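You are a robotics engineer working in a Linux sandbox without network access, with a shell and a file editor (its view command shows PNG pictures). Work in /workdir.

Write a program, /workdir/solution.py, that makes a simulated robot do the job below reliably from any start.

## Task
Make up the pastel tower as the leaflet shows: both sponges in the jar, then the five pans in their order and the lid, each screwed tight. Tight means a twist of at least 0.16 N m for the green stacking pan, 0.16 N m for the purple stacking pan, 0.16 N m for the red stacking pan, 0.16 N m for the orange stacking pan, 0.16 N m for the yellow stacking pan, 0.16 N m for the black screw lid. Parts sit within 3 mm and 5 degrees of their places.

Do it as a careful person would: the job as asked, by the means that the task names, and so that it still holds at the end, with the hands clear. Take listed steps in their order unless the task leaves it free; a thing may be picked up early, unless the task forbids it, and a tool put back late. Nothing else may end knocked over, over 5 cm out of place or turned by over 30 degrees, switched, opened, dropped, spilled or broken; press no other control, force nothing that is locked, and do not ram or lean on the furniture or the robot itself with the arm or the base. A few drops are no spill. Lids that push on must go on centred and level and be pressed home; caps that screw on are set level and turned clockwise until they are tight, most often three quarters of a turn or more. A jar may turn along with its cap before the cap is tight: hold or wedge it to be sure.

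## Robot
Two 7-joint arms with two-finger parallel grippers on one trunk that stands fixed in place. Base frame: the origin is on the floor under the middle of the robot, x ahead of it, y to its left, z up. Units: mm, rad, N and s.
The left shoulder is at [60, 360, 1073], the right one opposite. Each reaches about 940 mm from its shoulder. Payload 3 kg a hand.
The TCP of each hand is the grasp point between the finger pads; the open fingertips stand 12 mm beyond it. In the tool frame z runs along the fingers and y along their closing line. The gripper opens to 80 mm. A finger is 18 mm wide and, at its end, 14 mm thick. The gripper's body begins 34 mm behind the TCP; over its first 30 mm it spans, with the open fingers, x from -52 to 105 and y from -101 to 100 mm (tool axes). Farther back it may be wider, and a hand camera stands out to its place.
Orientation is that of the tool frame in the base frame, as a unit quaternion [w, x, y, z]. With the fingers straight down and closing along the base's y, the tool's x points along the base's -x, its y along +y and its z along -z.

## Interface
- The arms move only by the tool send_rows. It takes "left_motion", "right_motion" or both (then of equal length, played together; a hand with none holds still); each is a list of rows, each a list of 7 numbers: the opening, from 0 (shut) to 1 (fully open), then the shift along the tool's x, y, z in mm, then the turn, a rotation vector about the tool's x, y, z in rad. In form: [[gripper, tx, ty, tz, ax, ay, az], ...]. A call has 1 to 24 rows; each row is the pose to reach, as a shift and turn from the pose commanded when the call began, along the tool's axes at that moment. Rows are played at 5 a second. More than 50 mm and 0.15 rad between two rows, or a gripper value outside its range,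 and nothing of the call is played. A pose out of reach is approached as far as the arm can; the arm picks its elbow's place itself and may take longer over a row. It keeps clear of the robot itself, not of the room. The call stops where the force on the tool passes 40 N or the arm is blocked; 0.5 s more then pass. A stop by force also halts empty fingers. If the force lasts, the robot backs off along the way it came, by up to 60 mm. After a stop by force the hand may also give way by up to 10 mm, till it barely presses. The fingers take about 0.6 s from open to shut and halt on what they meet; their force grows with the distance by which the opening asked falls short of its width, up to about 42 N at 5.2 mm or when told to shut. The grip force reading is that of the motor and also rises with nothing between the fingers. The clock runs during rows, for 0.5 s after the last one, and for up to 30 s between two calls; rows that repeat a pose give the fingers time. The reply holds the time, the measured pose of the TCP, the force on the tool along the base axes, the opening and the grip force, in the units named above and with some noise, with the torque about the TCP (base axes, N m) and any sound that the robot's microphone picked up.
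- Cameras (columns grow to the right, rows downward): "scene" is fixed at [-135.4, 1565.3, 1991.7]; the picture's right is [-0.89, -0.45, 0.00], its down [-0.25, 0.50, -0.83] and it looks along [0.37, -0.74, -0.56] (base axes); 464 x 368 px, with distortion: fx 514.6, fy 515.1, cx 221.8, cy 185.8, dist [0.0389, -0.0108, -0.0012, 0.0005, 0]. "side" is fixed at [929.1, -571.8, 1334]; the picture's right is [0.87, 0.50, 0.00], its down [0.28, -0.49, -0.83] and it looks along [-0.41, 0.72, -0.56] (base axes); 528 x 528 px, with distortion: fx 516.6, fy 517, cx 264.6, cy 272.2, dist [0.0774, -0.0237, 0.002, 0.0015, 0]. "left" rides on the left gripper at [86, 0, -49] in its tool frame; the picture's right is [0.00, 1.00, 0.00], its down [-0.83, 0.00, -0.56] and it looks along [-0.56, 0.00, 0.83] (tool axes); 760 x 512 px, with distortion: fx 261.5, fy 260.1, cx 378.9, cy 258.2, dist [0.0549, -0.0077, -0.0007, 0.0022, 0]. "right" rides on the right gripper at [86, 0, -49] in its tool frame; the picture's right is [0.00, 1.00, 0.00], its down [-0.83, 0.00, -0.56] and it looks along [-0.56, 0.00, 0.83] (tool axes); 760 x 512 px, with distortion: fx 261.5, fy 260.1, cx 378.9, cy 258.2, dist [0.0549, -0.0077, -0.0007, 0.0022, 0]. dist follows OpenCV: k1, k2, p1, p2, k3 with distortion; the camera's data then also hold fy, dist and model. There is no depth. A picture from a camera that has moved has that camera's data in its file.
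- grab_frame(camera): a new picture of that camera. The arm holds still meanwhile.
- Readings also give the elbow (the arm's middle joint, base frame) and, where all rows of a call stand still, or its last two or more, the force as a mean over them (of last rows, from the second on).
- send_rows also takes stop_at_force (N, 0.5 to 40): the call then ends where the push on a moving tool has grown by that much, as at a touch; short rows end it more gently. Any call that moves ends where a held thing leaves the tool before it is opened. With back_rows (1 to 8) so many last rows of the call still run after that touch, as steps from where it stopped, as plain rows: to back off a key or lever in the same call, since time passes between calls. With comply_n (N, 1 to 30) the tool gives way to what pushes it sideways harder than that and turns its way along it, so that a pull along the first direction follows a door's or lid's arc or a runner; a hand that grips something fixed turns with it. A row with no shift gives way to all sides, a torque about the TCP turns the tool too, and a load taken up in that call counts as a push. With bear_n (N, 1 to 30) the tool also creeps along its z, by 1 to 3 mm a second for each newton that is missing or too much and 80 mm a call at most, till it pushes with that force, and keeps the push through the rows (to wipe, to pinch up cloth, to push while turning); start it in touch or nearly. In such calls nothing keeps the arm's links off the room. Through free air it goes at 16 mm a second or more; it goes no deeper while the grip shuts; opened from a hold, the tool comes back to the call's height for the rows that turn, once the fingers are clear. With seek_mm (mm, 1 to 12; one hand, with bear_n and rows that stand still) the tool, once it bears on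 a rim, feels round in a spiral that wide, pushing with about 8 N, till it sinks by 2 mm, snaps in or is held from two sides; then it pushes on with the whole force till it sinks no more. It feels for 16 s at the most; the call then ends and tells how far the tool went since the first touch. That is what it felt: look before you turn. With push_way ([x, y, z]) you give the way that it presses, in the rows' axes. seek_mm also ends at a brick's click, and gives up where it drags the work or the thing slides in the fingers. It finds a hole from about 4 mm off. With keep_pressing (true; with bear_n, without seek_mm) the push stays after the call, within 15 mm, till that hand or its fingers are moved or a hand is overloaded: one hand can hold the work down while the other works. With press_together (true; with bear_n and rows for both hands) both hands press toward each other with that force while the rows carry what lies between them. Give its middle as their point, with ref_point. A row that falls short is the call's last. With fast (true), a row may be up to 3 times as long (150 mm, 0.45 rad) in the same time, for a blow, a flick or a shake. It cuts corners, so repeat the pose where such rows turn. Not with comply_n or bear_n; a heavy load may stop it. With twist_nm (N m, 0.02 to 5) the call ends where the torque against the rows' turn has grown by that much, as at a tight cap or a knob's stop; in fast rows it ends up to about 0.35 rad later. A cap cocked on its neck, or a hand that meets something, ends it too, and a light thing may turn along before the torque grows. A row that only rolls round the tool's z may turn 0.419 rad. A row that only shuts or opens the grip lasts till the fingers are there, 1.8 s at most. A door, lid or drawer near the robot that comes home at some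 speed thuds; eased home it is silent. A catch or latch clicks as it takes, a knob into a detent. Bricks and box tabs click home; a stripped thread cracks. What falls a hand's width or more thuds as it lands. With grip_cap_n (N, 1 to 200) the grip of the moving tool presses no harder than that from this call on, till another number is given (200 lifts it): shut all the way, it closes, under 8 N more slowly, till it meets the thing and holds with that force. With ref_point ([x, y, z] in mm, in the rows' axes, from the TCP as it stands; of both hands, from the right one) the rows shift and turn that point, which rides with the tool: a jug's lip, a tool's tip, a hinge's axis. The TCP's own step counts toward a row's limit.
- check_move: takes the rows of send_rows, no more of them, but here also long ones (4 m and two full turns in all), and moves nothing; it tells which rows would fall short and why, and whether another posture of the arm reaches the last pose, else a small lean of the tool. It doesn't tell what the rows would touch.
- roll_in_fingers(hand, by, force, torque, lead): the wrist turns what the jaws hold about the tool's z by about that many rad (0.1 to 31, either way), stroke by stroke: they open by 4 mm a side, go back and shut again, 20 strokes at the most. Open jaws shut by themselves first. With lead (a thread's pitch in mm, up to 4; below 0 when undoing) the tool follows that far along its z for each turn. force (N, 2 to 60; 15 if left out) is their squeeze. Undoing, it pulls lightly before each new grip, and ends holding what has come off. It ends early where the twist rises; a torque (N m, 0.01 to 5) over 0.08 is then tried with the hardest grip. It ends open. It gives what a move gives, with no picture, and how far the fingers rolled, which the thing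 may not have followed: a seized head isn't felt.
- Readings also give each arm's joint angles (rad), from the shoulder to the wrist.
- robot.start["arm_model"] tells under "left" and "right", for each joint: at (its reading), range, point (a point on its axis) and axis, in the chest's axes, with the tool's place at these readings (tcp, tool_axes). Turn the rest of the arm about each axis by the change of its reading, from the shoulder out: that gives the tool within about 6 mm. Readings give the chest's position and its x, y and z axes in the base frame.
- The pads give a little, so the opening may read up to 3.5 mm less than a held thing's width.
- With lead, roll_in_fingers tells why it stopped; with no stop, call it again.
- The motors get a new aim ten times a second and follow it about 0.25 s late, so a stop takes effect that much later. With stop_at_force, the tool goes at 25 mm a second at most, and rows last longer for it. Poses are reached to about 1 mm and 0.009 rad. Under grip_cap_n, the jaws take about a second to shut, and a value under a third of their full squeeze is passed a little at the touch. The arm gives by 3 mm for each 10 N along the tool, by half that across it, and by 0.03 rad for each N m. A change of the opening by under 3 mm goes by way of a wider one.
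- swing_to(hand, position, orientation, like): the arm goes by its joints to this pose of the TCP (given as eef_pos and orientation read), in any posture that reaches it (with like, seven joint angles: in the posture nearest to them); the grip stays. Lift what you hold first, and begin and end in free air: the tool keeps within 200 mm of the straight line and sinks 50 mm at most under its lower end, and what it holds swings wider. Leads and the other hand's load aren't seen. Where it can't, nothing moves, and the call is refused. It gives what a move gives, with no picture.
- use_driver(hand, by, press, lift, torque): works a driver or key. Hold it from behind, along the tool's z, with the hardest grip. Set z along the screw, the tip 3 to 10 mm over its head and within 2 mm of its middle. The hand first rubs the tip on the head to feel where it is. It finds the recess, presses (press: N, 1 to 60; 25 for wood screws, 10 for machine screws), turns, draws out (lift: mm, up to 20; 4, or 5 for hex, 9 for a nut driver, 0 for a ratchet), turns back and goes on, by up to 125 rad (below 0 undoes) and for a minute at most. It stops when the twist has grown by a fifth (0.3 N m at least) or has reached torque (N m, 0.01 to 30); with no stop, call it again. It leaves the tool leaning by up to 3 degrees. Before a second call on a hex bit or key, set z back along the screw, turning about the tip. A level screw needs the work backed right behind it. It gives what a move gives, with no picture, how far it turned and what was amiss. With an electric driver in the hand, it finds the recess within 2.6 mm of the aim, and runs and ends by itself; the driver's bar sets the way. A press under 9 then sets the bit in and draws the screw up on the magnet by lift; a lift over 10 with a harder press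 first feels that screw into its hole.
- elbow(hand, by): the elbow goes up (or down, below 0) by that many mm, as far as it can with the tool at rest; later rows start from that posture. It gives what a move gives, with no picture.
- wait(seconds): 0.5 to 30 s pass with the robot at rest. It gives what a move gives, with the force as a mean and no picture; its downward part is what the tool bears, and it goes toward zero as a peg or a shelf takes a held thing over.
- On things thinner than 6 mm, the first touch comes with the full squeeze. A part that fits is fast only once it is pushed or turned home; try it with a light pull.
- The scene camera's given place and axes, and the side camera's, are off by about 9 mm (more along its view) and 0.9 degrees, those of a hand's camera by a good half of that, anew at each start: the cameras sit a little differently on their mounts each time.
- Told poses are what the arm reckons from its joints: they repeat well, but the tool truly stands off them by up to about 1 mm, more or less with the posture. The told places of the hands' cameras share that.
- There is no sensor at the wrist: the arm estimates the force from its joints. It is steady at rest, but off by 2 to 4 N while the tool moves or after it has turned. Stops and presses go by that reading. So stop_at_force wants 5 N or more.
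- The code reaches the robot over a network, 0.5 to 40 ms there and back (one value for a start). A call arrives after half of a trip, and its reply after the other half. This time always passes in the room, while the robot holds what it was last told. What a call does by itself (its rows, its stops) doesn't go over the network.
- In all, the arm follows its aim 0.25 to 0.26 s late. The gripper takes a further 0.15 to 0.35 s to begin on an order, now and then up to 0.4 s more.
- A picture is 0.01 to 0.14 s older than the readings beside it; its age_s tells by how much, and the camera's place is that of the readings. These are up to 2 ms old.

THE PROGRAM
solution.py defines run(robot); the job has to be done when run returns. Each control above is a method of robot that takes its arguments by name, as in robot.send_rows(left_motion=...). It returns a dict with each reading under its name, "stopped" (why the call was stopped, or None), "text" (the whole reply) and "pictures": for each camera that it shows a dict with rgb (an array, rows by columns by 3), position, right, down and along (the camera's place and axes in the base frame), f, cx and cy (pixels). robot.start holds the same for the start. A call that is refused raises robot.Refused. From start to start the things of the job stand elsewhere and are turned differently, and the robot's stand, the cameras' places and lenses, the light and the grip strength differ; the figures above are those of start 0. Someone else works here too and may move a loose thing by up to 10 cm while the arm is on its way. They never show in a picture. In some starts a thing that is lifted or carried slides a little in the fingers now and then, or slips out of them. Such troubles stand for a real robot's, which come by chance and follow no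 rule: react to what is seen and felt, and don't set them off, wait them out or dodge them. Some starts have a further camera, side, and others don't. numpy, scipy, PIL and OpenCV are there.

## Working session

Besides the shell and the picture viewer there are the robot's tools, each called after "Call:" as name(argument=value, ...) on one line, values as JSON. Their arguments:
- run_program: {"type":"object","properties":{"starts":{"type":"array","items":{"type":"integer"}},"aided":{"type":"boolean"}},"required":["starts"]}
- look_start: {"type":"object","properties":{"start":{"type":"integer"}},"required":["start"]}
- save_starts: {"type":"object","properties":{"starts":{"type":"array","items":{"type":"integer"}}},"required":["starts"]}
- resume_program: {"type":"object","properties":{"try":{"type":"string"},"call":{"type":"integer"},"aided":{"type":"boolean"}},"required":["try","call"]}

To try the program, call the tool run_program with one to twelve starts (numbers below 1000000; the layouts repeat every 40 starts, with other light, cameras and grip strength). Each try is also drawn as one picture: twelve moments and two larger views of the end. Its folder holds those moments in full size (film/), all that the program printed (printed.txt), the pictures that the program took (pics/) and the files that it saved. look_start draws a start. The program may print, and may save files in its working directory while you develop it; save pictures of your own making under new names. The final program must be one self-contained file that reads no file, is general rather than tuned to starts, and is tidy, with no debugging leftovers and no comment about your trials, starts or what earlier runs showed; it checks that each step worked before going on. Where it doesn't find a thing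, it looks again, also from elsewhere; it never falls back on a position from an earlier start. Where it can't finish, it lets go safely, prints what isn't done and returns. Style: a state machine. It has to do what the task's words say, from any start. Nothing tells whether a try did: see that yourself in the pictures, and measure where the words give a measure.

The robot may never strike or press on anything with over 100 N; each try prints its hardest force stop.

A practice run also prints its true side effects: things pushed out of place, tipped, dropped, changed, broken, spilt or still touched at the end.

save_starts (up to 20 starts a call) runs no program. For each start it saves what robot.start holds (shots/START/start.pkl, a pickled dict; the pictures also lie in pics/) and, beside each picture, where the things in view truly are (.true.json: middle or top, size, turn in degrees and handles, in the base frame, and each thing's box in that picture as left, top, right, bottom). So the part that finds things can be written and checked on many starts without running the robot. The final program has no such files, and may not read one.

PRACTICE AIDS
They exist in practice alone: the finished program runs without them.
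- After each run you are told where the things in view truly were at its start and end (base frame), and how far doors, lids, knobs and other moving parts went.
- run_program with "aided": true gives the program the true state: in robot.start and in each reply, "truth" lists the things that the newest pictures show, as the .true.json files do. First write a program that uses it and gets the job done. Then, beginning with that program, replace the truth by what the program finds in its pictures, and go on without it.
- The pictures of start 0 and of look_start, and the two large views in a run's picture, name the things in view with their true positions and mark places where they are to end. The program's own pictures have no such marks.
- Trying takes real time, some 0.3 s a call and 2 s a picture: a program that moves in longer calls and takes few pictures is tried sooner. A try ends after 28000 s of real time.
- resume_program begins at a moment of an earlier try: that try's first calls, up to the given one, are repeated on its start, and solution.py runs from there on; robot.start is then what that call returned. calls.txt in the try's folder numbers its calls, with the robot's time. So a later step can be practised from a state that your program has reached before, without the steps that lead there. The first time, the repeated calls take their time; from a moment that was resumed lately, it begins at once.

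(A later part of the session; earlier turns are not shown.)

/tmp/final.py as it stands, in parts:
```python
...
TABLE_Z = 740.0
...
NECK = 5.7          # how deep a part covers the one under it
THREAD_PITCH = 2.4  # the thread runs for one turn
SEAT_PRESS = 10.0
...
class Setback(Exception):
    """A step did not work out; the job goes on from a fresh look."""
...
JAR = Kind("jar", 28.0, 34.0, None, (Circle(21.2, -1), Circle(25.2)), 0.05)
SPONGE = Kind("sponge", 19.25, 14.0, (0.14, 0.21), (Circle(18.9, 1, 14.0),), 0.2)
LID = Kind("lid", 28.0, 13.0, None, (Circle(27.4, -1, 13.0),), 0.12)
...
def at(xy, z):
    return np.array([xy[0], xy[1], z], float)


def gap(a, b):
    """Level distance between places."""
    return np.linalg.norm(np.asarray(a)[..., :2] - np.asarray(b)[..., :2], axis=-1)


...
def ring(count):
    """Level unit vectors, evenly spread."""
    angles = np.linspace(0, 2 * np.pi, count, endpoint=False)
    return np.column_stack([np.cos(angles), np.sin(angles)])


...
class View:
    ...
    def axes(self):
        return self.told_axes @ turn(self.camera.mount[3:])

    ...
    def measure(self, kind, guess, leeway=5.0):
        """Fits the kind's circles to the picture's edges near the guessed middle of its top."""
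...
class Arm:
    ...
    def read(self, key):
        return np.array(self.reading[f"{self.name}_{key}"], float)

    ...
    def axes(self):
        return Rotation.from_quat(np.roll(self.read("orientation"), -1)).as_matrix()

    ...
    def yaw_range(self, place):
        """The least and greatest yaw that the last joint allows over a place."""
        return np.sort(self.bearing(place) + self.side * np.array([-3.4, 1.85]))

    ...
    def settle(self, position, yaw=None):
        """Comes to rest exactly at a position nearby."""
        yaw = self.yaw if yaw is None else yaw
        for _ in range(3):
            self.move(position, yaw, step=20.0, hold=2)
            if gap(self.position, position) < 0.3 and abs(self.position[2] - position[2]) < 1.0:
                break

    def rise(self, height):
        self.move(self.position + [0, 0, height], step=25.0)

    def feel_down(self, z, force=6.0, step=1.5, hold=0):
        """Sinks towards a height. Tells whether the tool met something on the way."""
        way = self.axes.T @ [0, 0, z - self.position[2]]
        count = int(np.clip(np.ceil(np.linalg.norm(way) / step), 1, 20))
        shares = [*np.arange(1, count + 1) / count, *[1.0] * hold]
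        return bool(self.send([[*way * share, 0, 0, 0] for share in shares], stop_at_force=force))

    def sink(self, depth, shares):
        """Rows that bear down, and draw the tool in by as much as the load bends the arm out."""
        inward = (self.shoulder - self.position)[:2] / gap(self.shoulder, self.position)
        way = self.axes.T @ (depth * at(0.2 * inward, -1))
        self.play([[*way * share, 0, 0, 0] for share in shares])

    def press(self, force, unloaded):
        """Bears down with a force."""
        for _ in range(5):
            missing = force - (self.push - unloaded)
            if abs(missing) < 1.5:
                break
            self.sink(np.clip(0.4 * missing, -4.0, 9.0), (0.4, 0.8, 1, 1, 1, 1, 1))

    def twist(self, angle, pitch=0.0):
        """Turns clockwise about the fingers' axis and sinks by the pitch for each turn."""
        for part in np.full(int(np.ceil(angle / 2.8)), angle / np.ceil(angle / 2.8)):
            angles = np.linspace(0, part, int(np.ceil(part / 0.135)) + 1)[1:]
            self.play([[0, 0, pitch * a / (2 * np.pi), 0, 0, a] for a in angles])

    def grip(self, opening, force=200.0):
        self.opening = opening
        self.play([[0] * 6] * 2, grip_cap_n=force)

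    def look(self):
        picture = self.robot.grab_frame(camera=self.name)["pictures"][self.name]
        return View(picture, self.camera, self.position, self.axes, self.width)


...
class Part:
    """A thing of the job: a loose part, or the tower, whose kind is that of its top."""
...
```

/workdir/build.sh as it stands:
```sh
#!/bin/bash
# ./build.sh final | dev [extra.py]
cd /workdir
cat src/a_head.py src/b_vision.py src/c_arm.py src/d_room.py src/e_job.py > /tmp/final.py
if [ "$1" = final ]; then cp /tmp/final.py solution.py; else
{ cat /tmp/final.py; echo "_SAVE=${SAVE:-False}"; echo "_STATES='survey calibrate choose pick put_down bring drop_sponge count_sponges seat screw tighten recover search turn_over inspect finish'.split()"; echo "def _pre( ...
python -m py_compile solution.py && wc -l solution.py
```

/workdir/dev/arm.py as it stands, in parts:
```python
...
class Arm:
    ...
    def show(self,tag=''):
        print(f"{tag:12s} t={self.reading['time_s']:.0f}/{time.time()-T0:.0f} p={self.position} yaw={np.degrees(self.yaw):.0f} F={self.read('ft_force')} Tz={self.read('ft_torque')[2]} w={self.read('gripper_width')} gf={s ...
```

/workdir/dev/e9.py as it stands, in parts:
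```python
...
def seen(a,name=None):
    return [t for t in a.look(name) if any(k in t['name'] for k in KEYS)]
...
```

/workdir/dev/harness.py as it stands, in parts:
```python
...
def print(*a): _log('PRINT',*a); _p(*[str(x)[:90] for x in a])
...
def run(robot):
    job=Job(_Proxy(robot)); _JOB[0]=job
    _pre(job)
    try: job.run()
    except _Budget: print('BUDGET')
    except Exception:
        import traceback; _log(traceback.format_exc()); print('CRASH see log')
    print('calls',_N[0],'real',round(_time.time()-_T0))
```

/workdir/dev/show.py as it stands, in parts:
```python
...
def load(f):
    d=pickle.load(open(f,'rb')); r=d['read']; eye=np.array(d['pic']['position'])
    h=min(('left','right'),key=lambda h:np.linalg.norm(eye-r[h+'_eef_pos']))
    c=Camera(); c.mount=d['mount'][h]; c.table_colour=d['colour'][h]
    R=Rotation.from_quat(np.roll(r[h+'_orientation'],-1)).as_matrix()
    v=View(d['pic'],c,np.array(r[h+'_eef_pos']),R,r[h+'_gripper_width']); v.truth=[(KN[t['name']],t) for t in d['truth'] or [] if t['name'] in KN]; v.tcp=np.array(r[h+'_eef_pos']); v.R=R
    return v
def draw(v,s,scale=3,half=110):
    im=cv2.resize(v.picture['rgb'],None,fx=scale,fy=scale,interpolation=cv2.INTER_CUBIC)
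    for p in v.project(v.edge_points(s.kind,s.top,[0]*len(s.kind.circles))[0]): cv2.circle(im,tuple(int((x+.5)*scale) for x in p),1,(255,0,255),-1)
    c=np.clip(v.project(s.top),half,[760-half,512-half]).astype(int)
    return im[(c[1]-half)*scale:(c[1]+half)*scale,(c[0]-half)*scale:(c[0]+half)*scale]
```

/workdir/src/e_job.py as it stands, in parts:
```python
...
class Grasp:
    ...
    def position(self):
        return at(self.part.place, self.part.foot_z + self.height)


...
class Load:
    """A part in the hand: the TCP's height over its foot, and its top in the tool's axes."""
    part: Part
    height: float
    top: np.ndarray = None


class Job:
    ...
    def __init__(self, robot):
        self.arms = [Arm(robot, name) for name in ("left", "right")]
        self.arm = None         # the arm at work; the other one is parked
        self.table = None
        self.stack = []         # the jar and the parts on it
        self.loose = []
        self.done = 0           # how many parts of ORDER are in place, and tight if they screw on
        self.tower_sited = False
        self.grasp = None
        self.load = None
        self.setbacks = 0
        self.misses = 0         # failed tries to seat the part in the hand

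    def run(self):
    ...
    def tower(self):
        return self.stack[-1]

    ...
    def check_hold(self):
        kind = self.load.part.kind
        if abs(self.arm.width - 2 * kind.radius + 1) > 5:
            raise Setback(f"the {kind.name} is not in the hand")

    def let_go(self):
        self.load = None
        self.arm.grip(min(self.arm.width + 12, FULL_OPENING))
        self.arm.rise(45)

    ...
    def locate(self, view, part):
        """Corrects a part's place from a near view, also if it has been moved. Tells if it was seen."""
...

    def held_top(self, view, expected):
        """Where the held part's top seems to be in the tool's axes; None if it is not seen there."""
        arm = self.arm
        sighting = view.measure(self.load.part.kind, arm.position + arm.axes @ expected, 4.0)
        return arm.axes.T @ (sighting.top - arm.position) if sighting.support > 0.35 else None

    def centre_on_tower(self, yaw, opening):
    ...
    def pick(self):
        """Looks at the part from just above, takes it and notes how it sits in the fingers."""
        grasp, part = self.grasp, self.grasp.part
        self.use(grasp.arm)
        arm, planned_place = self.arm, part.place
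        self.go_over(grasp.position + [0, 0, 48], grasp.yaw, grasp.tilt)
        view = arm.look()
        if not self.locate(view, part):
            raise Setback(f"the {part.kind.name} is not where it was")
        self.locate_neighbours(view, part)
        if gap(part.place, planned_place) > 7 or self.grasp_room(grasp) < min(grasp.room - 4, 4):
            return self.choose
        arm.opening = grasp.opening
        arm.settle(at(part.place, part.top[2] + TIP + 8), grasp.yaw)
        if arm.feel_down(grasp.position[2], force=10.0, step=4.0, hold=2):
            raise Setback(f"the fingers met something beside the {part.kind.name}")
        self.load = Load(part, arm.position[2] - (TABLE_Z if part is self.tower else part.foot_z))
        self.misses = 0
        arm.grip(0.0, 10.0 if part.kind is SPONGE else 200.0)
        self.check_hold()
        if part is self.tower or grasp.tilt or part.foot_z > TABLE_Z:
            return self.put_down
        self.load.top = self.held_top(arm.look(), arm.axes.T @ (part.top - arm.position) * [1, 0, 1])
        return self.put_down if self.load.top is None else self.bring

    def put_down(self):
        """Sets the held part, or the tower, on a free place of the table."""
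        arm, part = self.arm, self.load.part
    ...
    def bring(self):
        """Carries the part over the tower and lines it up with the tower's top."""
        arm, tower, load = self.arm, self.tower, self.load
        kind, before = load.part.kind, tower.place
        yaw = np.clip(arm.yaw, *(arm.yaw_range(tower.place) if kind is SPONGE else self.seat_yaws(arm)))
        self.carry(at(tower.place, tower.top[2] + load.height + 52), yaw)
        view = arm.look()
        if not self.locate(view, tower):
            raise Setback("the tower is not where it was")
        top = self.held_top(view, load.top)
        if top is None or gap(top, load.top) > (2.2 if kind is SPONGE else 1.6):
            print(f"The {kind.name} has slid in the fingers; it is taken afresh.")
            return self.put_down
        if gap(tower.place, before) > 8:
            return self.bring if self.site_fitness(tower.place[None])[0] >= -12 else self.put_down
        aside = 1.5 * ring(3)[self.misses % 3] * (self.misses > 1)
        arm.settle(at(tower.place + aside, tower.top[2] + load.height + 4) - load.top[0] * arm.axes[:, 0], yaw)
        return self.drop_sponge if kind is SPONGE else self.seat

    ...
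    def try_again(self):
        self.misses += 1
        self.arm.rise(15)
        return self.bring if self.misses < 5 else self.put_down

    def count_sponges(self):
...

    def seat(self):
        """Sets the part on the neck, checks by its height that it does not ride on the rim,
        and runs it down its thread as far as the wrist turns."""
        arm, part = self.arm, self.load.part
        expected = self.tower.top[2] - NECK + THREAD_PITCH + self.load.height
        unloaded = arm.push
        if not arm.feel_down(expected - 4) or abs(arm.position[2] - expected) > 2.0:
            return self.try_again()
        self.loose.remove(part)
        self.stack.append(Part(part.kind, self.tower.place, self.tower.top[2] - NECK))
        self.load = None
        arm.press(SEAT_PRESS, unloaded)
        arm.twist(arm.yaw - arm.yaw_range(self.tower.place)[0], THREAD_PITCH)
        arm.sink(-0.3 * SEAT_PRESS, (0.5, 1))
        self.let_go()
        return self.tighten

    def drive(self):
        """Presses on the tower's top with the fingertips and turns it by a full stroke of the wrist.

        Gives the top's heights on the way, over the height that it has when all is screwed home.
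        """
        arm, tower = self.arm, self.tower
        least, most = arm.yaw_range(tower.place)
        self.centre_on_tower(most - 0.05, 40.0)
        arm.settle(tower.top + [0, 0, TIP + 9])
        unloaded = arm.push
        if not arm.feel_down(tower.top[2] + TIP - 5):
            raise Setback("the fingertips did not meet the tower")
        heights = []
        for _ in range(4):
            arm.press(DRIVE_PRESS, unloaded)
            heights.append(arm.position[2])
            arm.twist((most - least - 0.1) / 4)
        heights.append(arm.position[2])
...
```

View /workdir/v/a.png

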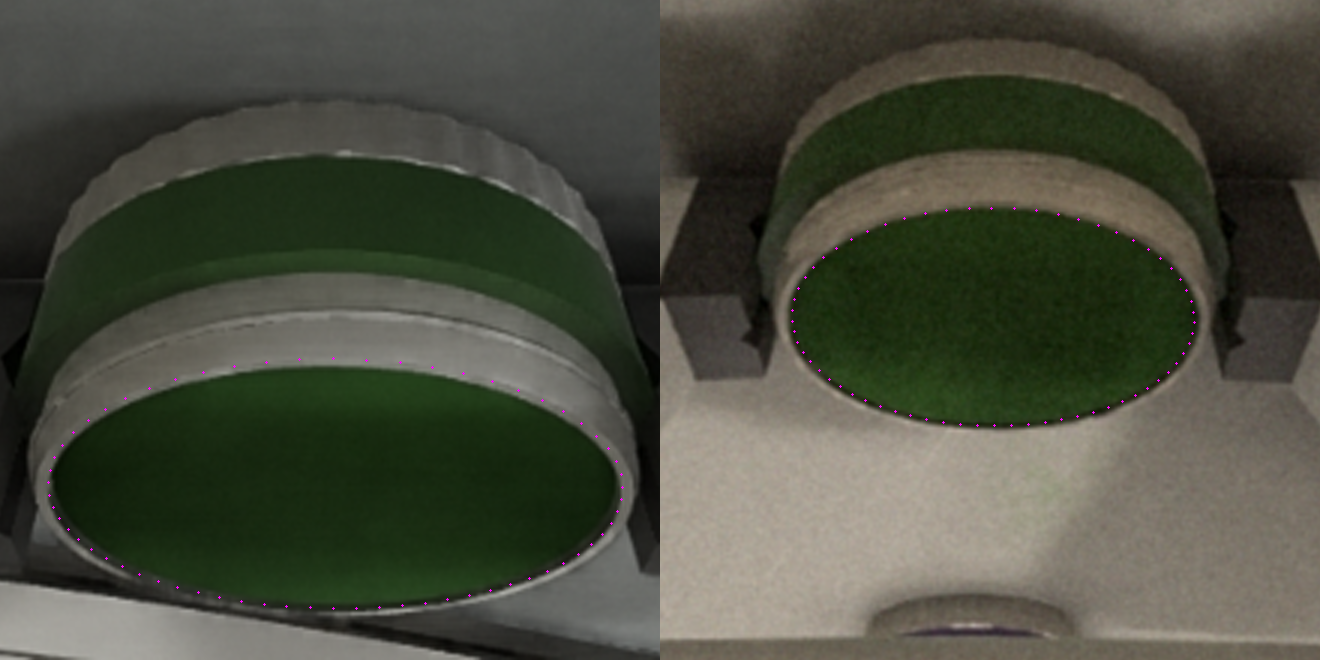

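```bash
cd /workdir && python - <<'E'
exec(open('dev/show.py').read())
ims=[]
for f in ('runs/019_start0/0341_pick.pkl','runs/019_start0/0343_bring.pkl','runs/019_start0/0361_bring.pkl','runs/019_start11/0350_pick.pkl','runs/019_start11/0353_bring.pkl','runs/019_start11/0366_bring.pkl'):
    v=load(f); t=[t for kk,t in v.truth if kk is LID][0]
    s=v.measure(LID,v.tcp-[0,0,2],4.0); print(v.R.T@(s.top-v.tcp),s.swell,s.support,v.R.T@(np.array(t['centre'])-v.tcp),t['tilt'])
    ims.append(draw(v,s,2,125))
cv2.imwrite('v/a.png',np.vstack([np.hstack(ims[:3]),np.hstack(ims[3:])])[...,::-1])
E
```

```text
[-0.53613765 -0.23590444  2.00133222] -0.21087360914287312 0.9166666666666666 [-0.02048442 -0.3752335   8.49933999] 0
[-1.55098301  0.26787837  2.00119811] 0.5781772996604 0.5434782608695652 [-0.44461466 -0.42822715  7.80121396] 0
[-1.52941712 -0.46272831  1.99599148] -0.15078119329403233 0.8085106382978723 [-1.39374256  0.70860838  7.5917953 ] 0
[0.09172233 0.32356746 2.00085845] 0.0032981453207133232 0.717391304347826 [ 0.26372034 -0.13399075  7.79951909] 0
[4.97301387 0.57778098 2.02369386] -0.8709489913889589 0.5434782608695652 [ 0.91520176 -0.12437953 13.80532272] 3
[-1.51985823 -0.15802138  1.9969634 ] 0.6909617651053896 0.5434782608695652 [-0.80134591 -0.83998471  8.40132552] 0
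```

View /workdir/v/a.png

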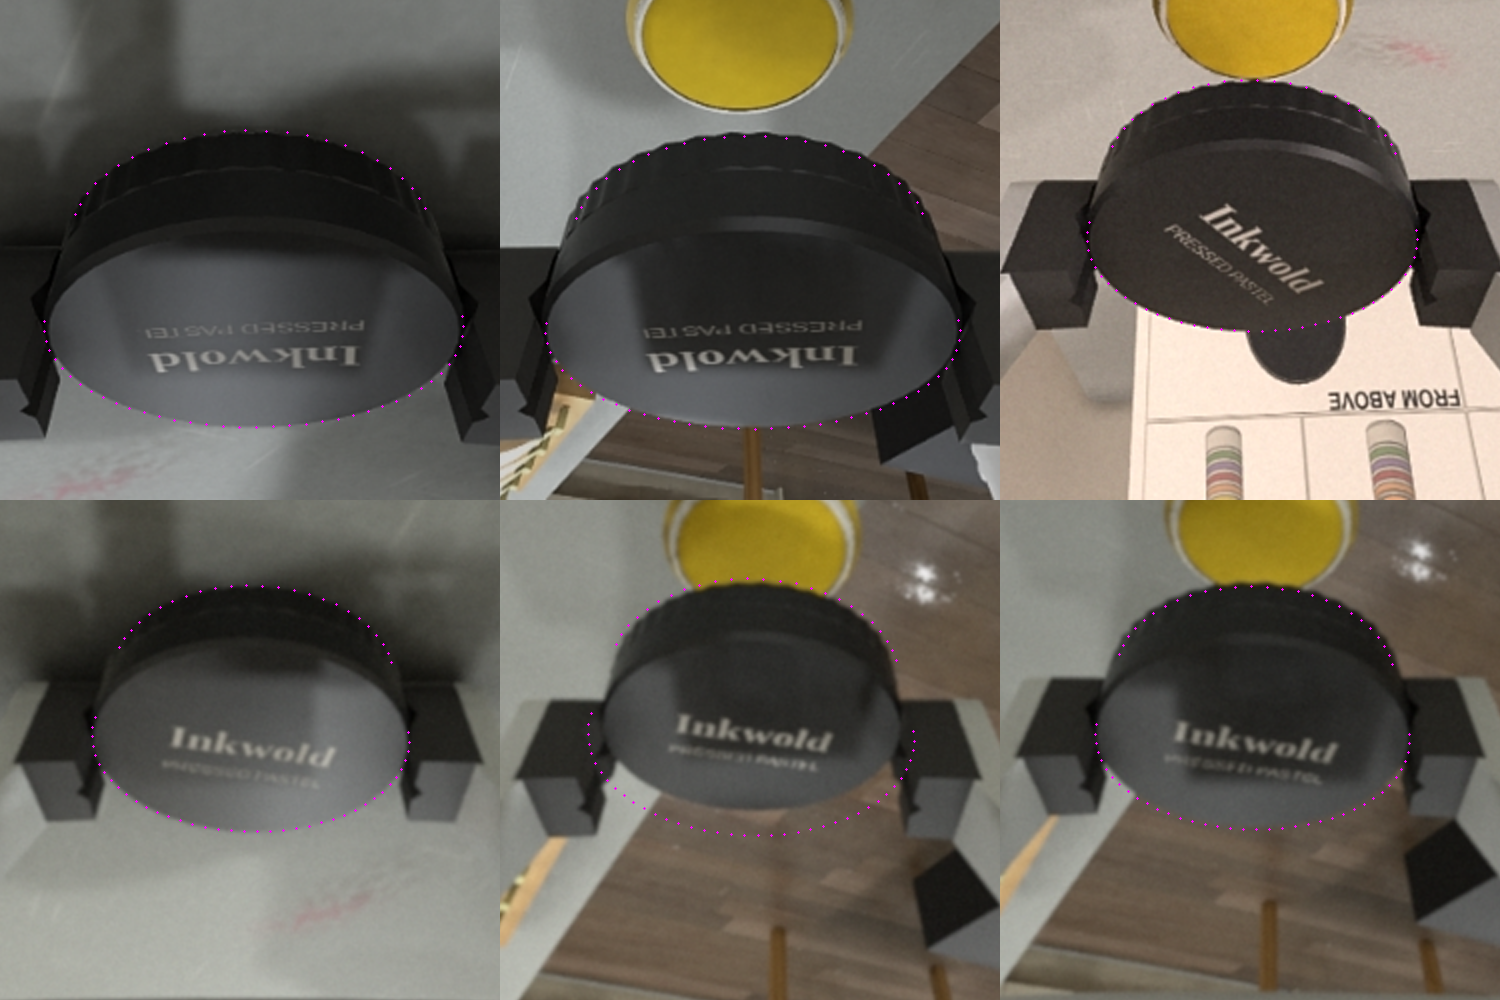

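```bash
cd /workdir && cat > dev/inhand.py <<'E'
import glob
exec(open('dev/show.py').read())
for d in sys.argv[1:]:
    ref=None
    for f in sorted(glob.glob(d+'/0*_pick.pkl')+glob.glob(d+'/0*_bring.pkl')):
        v=load(f)
        held=[(k,t) for k,t in v.truth if gap(t['centre'],v.tcp)<9 and -2<v.tcp[2]-t['centre'][2]<18 and k is not JAR]
        if not held or v.R[2,2]>-0.99: continue
        k,t=held[0]
        tz=v.tcp[2]-t['centre'][2]
        if 'pick' in f:
            z=v.tcp[2]-TABLE_Z-k.height
        s=v.measure(k,v.tcp+v.R@[0,0,z],4.0); o=v.R.T@(s.top-v.tcp); cur=np.array([o[0],o[1],s.swell,tz])
        if 'pick' in f: ref=cur
        elif ref is not None:
            e=cur-ref; print(f[5:-4].ljust(28),k.name[:6].ljust(7),f'dx {e[0]:5.2f} dy {e[1]:5.2f} dsw {e[2]:5.2f} near {e[0]+e[2]:5.2f} sup {s.support:.2f} | true dz {e[3]:4.1f} tilt {t["tilt"]}')
E
python dev/inhand.py runs/019_* runs/015_*
```

```text
019_start0/0066_bring        sponge  dx -0.37 dy  0.09 dsw -0.51 near -0.87 sup 0.66 | true dz -0.5 tilt 1
019_start0/0089_bring        sponge  dx -0.09 dy -0.13 dsw -0.34 near -0.43 sup 0.75 | true dz  0.2 tilt 0
019_start0/0114_bring        green   dx  0.19 dy -0.39 dsw  0.03 near  0.22 sup 1.00 | true dz  0.0 tilt 0
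019_start0/0120_bring        green   dx -0.17 dy -0.30 dsw  0.05 near -0.12 sup 1.00 | true dz  0.6 tilt 0
019_start0/0167_bring        purple  dx  0.51 dy -0.04 dsw -0.33 near  0.19 sup 1.00 | true dz  0.6 tilt 1
019_start0/0211_bring        red pa  dx  0.57 dy -0.16 dsw  0.19 near  0.77 sup 0.94 | true dz  0.4 tilt 1
019_start0/0255_bring        orange  dx -0.14 dy -0.36 dsw  0.07 near -0.07 sup 0.98 | true dz  0.1 tilt 1
019_start0/0297_bring        yellow  dx -0.34 dy  0.11 dsw  0.43 near  0.09 sup 0.94 | true dz  0.3 tilt 1
019_start0/0343_bring        lid     dx -1.25 dy  0.53 dsw  1.00 near -0.25 sup 0.54 | true dz -0.7 tilt 0
019_start0/0361_bring        lid     dx -1.40 dy -0.17 dsw  0.13 near -1.27 sup 0.81 | true dz -0.3 tilt 0
019_start11/0063_bring       sponge  dx  0.14 dy  0.15 dsw -0.36 near -0.23 sup 0.78 | true dz -0.5 tilt 0
019_start11/0089_bring       sponge  dx  0.10 dy  0.31 dsw -0.42 near -0.32 sup 0.83 | true dz -0.5 tilt 0
019_start11/0116_bring       green   dx  0.47 dy -0.01 dsw -0.34 near  0.12 sup 1.00 | true dz  0.7 tilt 0
019_start11/0163_bring       purple  dx -0.71 dy -0.39 dsw  0.33 near -0.38 sup 0.98 | true dz  0.0 tilt 1
019_start11/0204_bring       red pa  dx  0.36 dy  0.34 dsw -0.28 near  0.08 sup 1.00 | true dz  0.9 tilt 0
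019_start11/0266_bring       orange  dx  0.59 dy -0.19 dsw -0.02 near  0.57 sup 0.98 | true dz  0.2 tilt 0
019_start11/0310_bring       yellow  dx  0.41 dy  0.14 dsw -0.16 near  0.26 sup 1.00 | true dz  0.0 tilt 0
019_start11/0353_bring       lid     dx  4.82 dy  0.26 dsw -0.84 near  3.98 sup 0.54 | true dz  6.0 tilt 3
019_start11/0366_bring       lid     dx -1.22 dy -0.33 dsw  0.92 near -0.30 sup 0.53 | true dz  0.6 tilt 0
019_start27/0095_bring       sponge  dx -0.03 dy  0.24 dsw -0.50 near -0.52 sup 0.89 | true dz -0.2 tilt 1
019_start27/0119_bring       sponge  dx  0.15 dy -0.30 dsw -0.53 near -0.38 sup 0.85 | true dz  0.3 tilt 0
019_start27/0143_bring       green   dx  0.43 dy -0.04 dsw -0.17 near  0.25 sup 1.00 | true dz  0.4 tilt 0
019_start27/0148_bring       green   dx -0.17 dy  0.16 dsw -0.02 near -0.19 sup 1.00 | true dz  0.4 tilt 0
015_start0/0055_bring        sponge  dx -1.93 dy -0.08 dsw  1.13 near -0.80 sup 0.57 | true dz  0.4 tilt 0
015_start0/0069_bring        sponge  dx  0.02 dy  0.16 dsw -0.53 near -0.51 sup 0.66 | true dz -0.5 tilt 1
015_start0/0082_bring        sponge  dx -0.59 dy  0.03 dsw  0.52 near -0.07 sup 0.59 | true dz -0.4 tilt 1
015_start0/0094_bring        sponge  dx -1.10 dy  0.18 dsw -0.29 near -1.39 sup 0.73 | true dz  0.3 tilt 0
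015_start0/0106_bring        sponge  dx -0.42 dy  0.27 dsw -0.51 near -0.92 sup 0.69 | true dz  0.3 tilt 0
015_start0/0120_bring        sponge  dx -0.23 dy  0.20 dsw -0.37 near -0.60 sup 0.69 | true dz -0.4 tilt 0
015_start0/0141_bring        sponge  dx  0.15 dy -0.31 dsw -0.53 near -0.38 sup 0.75 | true dz -0.2 tilt 1
015_start0/0153_bring        sponge  dx -0.22 dy -0.33 dsw -0.38 near -0.60 sup 0.68 | true dz -0.3 tilt 0
015_start0/0175_bring        green   dx  1.21 dy -0.88 dsw -0.30 near  0.91 sup 0.89 | true dz  0.1 tilt 1
015_start0/0189_bring        green   dx -0.24 dy  0.04 dsw  0.09 near -0.15 sup 0.96 | true dz  0.0 tilt 0
015_start0/0229_bring        purple  dx -0.92 dy  0.06 dsw  0.06 near -0.86 sup 0.98 | true dz -0.2 tilt 0
015_start0/0272_bring        red pa  dx  0.45 dy -0.21 dsw  0.20 near  0.65 sup 0.94 | true dz  0.4 tilt 0
015_start0/0311_bring        orange  dx -0.10 dy  0.35 dsw -0.11 near -0.22 sup 1.00 | true dz  0.0 tilt 1
015_start0/0350_bring        yellow  dx  0.41 dy  0.33 dsw  0.13 near  0.54 sup 0.96 | true dz  0.1 tilt 0
015_start0/0387_bring        lid     dx -0.37 dy -0.19 dsw -0.12 near -0.49 sup 0.55 | true dz  0.2 tilt 0
015_start11/0056_bring       sponge  dx -0.05 dy -0.25 dsw -0.60 near -0.65 sup 0.72 | true dz -0.4 tilt 1
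015_start11/0085_bring       sponge  dx -0.27 dy -0.64 dsw -0.20 near -0.47 sup 0.86 | true dz  0.0 tilt 0
015_start11/0105_bring       sponge  dx  1.05 dy  0.22 dsw -1.24 near -0.19 sup 0.86 | true dz -0.8 tilt 0
015_start11/0120_bring       sponge  dx  3.84 dy  0.22 dsw  0.27 near  4.11 sup 0.60 | true dz  3.8 tilt 0
015_start11/0134_bring       sponge  dx  0.32 dy  0.15 dsw -0.42 near -0.10 sup 0.84 | true dz  0.3 tilt 1
015_start11/0156_bring       green   dx  0.03 dy  0.08 dsw  0.04 near  0.07 sup 0.98 | true dz  0.0 tilt 1
015_start11/0195_bring       purple  dx -0.82 dy  0.12 dsw  0.50 near -0.32 sup 0.98 | true dz  0.1 tilt 1
015_start11/0207_bring       purple  dx -0.77 dy -0.18 dsw -0.11 near -0.89 sup 1.00 | true dz  0.2 tilt 0
015_start11/0247_bring       red pa  dx  0.56 dy  0.11 dsw -0.49 near  0.07 sup 1.00 | true dz  0.0 tilt 1
015_start27/0057_bring       sponge  dx -0.32 dy -0.02 dsw -0.53 near -0.85 sup 0.81 | true dz  0.5 tilt 0
015_start27/0071_bring       sponge  dx  0.73 dy  0.17 dsw -0.64 near  0.09 sup 0.81 | true dz  0.6 tilt 1
015_start27/0085_bring       sponge  dx -1.01 dy -0.03 dsw -0.27 near -1.28 sup 0.85 | true dz -0.2 tilt 0
015_start27/0099_bring       sponge  dx -0.28 dy  0.11 dsw -0.42 near -0.70 sup 0.89 | true dz -0.2 tilt 0
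015_start27/0120_bring       sponge  dx -0.13 dy -0.10 dsw -0.44 near -0.57 sup 0.85 | true dz  0.0 tilt 0
015_start27/0142_bring       green   dx  0.34 dy -0.13 dsw -0.09 near  0.25 sup 1.00 | true dz  0.5 tilt 0
015_start27/0183_bring       purple  dx  0.24 dy  0.25 dsw -0.11 near  0.13 sup 1.00 | true dz  0.7 tilt 0
015_start27/0222_bring       red pa  dx  0.20 dy -0.00 dsw -0.08 near  0.11 sup 1.00 | true dz  0.7 tilt 0
015_start27/0261_bring       orange  dx  0.08 dy -0.22 dsw -0.29 near -0.21 sup 1.00 | true dz  0.5 tilt 1
015_start27/0348_bring       yellow  dx -0.10 dy -0.08 dsw -0.20 near -0.30 sup 1.00 | true dz  0.4 tilt 1
015_start27/0398_bring       lid     dx  0.11 dy -0.04 dsw -0.07 near  0.04 sup 0.64 | true dz  0.8 tilt 0
015_start7/0075_bring        sponge  dx  0.51 dy  0.63 dsw -0.51 near -0.00 sup 0.70 | true dz -0.2 tilt 1
015_start7/0087_bring        sponge  dx -0.13 dy  0.48 dsw -0.25 near -0.38 sup 0.83 | true dz  0.4 tilt 1
015_start7/0108_bring        sponge  dx  0.44 dy  0.70 dsw -0.90 near -0.46 sup 0.69 | true dz -0.5 tilt 1
015_start7/0121_bring        sponge  dx  1.03 dy -0.76 dsw -0.48 near  0.56 sup 0.73 | true dz  0.3 tilt 2
015_start7/0134_bring        sponge  dx -0.11 dy -0.20 dsw -0.42 near -0.53 sup 0.79 | true dz -0.2 tilt 1
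015_start7/0155_bring        green   dx  0.65 dy -0.27 dsw  0.06 near  0.71 sup 0.92 | true dz  0.5 tilt 0
015_start7/0191_bring        purple  dx  0.58 dy  0.18 dsw  0.13 near  0.71 sup 0.98 | true dz  0.2 tilt 0
015_start7/0230_bring        red pa  dx -0.03 dy -0.61 dsw -0.12 near -0.15 sup 0.96 | true dz  0.7 tilt 0
015_start7/0269_bring        orange  dx -0.16 dy  0.30 dsw -0.02 near -0.18 sup 0.98 | true dz  0.1 tilt 0
015_start7/0309_bring        yellow  dx -0.38 dy -0.15 dsw  0.25 near -0.14 sup 0.96 | true dz  0.1 tilt 0
015_start7/0346_bring        lid     dx  0.61 dy  0.20 dsw -0.66 near -0.05 sup 0.94 | true dz -0.3 tilt 1
015_start7/0360_bring        lid     dx  0.42 dy -0.25 dsw -0.28 near  0.14 sup 0.96 | true dz  0.4 tilt 1
```

```bash
cd /workdir && python - <<'E'
s=open('src/e_job.py').read()
def rep(a,b):
    global s
    assert s.count(a)==1,(s.count(a),a)
    s=s.replace(a,b)
rep('''    """A part in the hand: the TCP's height over its foot, and its top in the tool's axes."""
    part: Part
    height: float
    top: np.ndarray = None
''','''    """A part in the hand."""
    part: Part
    height: float         # of the TCP over the part's foot
    edge: float = np.nan  # where its edge was seen when it was taken
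    misses: int = 0       # how often it has met the tower and been lifted off again
''')
rep('''        self.misses = 0         # failed tries to seat the part in the hand
''','')
rep('''    def held_top(self, view, expected):
        """Where the held part's top seems to be in the tool's axes; None if it is not seen there."""
        arm = self.arm
        sighting = view.measure(self.load.part.kind, arm.position + arm.axes @ expected, 4.0)
        return arm.axes.T @ (sighting.top - arm.position) if sighting.support > 0.35 else None
''','''    def held_edge(self, view):
        """Where the held part's edge on the camera's side seems to be; NaN if it is not seen."""
        arm, kind = self.arm, self.load.part.kind
        sighting = view.measure(kind, arm.position + [0, 0, kind.height - self.load.height], 4.0)
        edge = (sighting.top - arm.position) @ arm.axes[:, 0] + sighting.swell
        return edge if sighting.support > 0.3 else np.nan

    def sits_as_taken(self, view):
        return abs(self.held_edge(view) - self.load.edge) < 2.0
''')
rep('''        self.load = Load(part, arm.position[2] - (TABLE_Z if part is self.tower else part.foot_z))
        self.misses = 0
        arm.grip(0.0, 10.0 if part.kind is SPONGE else 200.0)
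        self.check_hold()
        if part is self.tower or grasp.tilt or part.foot_z > TABLE_Z:
            return self.put_down
        self.load.top = self.held_top(arm.look(), arm.axes.T @ (part.top - arm.position) * [1, 0, 1])
        return self.put_down if self.load.top is None else self.bring
''','''        self.load = Load(part, arm.position[2] - (TABLE_Z if part is self.tower else part.foot_z))
        arm.grip(0.0, 10.0 if part.kind is SPONGE else 200.0)
        self.check_hold()
        if part is self.tower or grasp.tilt:
            return self.put_down
        if part.foot_z > TABLE_Z:
            self.load.misses = 1
        else:
            self.load.edge = self.held_edge(arm.look())
        return self.bring
''')
rep('''        if not self.locate(view, tower):
            raise Setback("the tower is not where it was")
        top = self.held_top(view, load.top)
        if top is None or gap(top, load.top) > (2.2 if kind is SPONGE else 1.6):
            print(f"The {kind.name} has slid in the fingers; it is taken afresh.")
            return self.put_down
''','''        if not self.locate(view, tower):
            if load.misses and kind is not SPONGE:
                return self.lower_tower
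            raise Setback("the tower is not where it was")
        if not self.sits_as_taken(view):
            print(f"The {kind.name} does not sit true in the fingers; it is taken afresh.")
            return self.put_down
''')
rep('''        aside = 1.5 * ring(3)[self.misses % 3] * (self.misses > 1)
        arm.settle(at(tower.place + aside, tower.top[2] + load.height + 4) - load.top[0] * arm.axes[:, 0], yaw)
''','''        aside = 1.5 * ring(3)[load.misses % 3] * (load.misses > 1)
        arm.settle(at(tower.place + aside, tower.top[2] + load.height + 4), yaw)
''')
rep('''        self.misses += 1
        self.arm.rise(15)
        return self.bring if self.misses < 5 else self.put_down
''','''        self.load.misses += 1
        self.arm.rise(15)
        return self.bring
''')
rep('''        if gap(tower.place, before) > 8:
''','''        if load.misses > 4:
            return self.put_down
        if gap(tower.place, before) > 8:
''')
rep('''    def seat(self):
        """Sets the part on the neck, checks by its height that it does not ride on the rim,
        and runs it down its thread as far as the wrist turns."""
        arm, part = self.arm, self.load.part
        expected = self.tower.top[2] - NECK + THREAD_PITCH + self.load.height
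        unloaded = arm.push
        if not arm.feel_down(expected - 4) or abs(arm.position[2] - expected) > 2.0:
            return self.try_again()
        self.loose.remove(part)
        self.stack.append(Part(part.kind, self.tower.place, self.tower.top[2] - NECK))
        self.load = None
        arm.press(SEAT_PRESS, unloaded)
        arm.twist(arm.yaw - arm.yaw_range(self.tower.place)[0], THREAD_PITCH)
        arm.sink(-0.3 * SEAT_PRESS, (0.5, 1))
        self.let_go()
        return self.tighten
''','''    def seat(self):
        """Sets the part on the neck, checks by its height that it does not ride on the rim,
        and runs it down its thread as far as the wrist turns."""
        arm = self.arm
        expected = self.tower.top[2] - NECK + THREAD_PITCH + self.load.height
        unloaded = arm.push
        if not arm.feel_down(expected - 8):
            return self.try_again()
        too_high = arm.position[2] > expected + 1.8
        if too_high and self.sits_as_taken(arm.look()):
            return self.try_again()
        self.hand_over_to_tower()
        if not too_high:
            arm.press(SEAT_PRESS, unloaded)
            arm.twist(arm.yaw - arm.yaw_range(self.tower.place)[0], THREAD_PITCH)
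            arm.sink(-0.3 * SEAT_PRESS, (0.5, 1))
        self.let_go()
        return self.tighten

    def lower_tower(self):
        """Sets down a tower that came up with the held part, whose thread had caught after all."""
        arm = self.arm
        touched = arm.feel_down(self.tower.top[2] - NECK + self.load.height - 8, step=3.0)
        if not touched:
            raise Setback("the tower is not where it was")
        self.hand_over_to_tower()
        self.let_go()
        return self.tighten

    def hand_over_to_tower(self):
        part, self.load = self.load.part, None
        self.loose.remove(part)
        self.stack.append(Part(part.kind, self.arm.position[:2], self.tower.top[2] - NECK))
''')
open('src/e_job.py','w').write(s)
b=open('build.sh').read().replace('seat screw tighten','seat lower_tower tighten')
open('build.sh','w').write(b)
h=open('dev/harness.py').read()
h=h.replace("""    except Exception:""","""    except Exception:""")
open('dev/harness.py','w').write(h)
E
SAVE=True ./build.sh dev; df -h /workdir | tail -1; du -sh runs
```

```text
1233 solution.py
/dev/vda        252G  3.7G   78G   5% /
2.1G	runs
```

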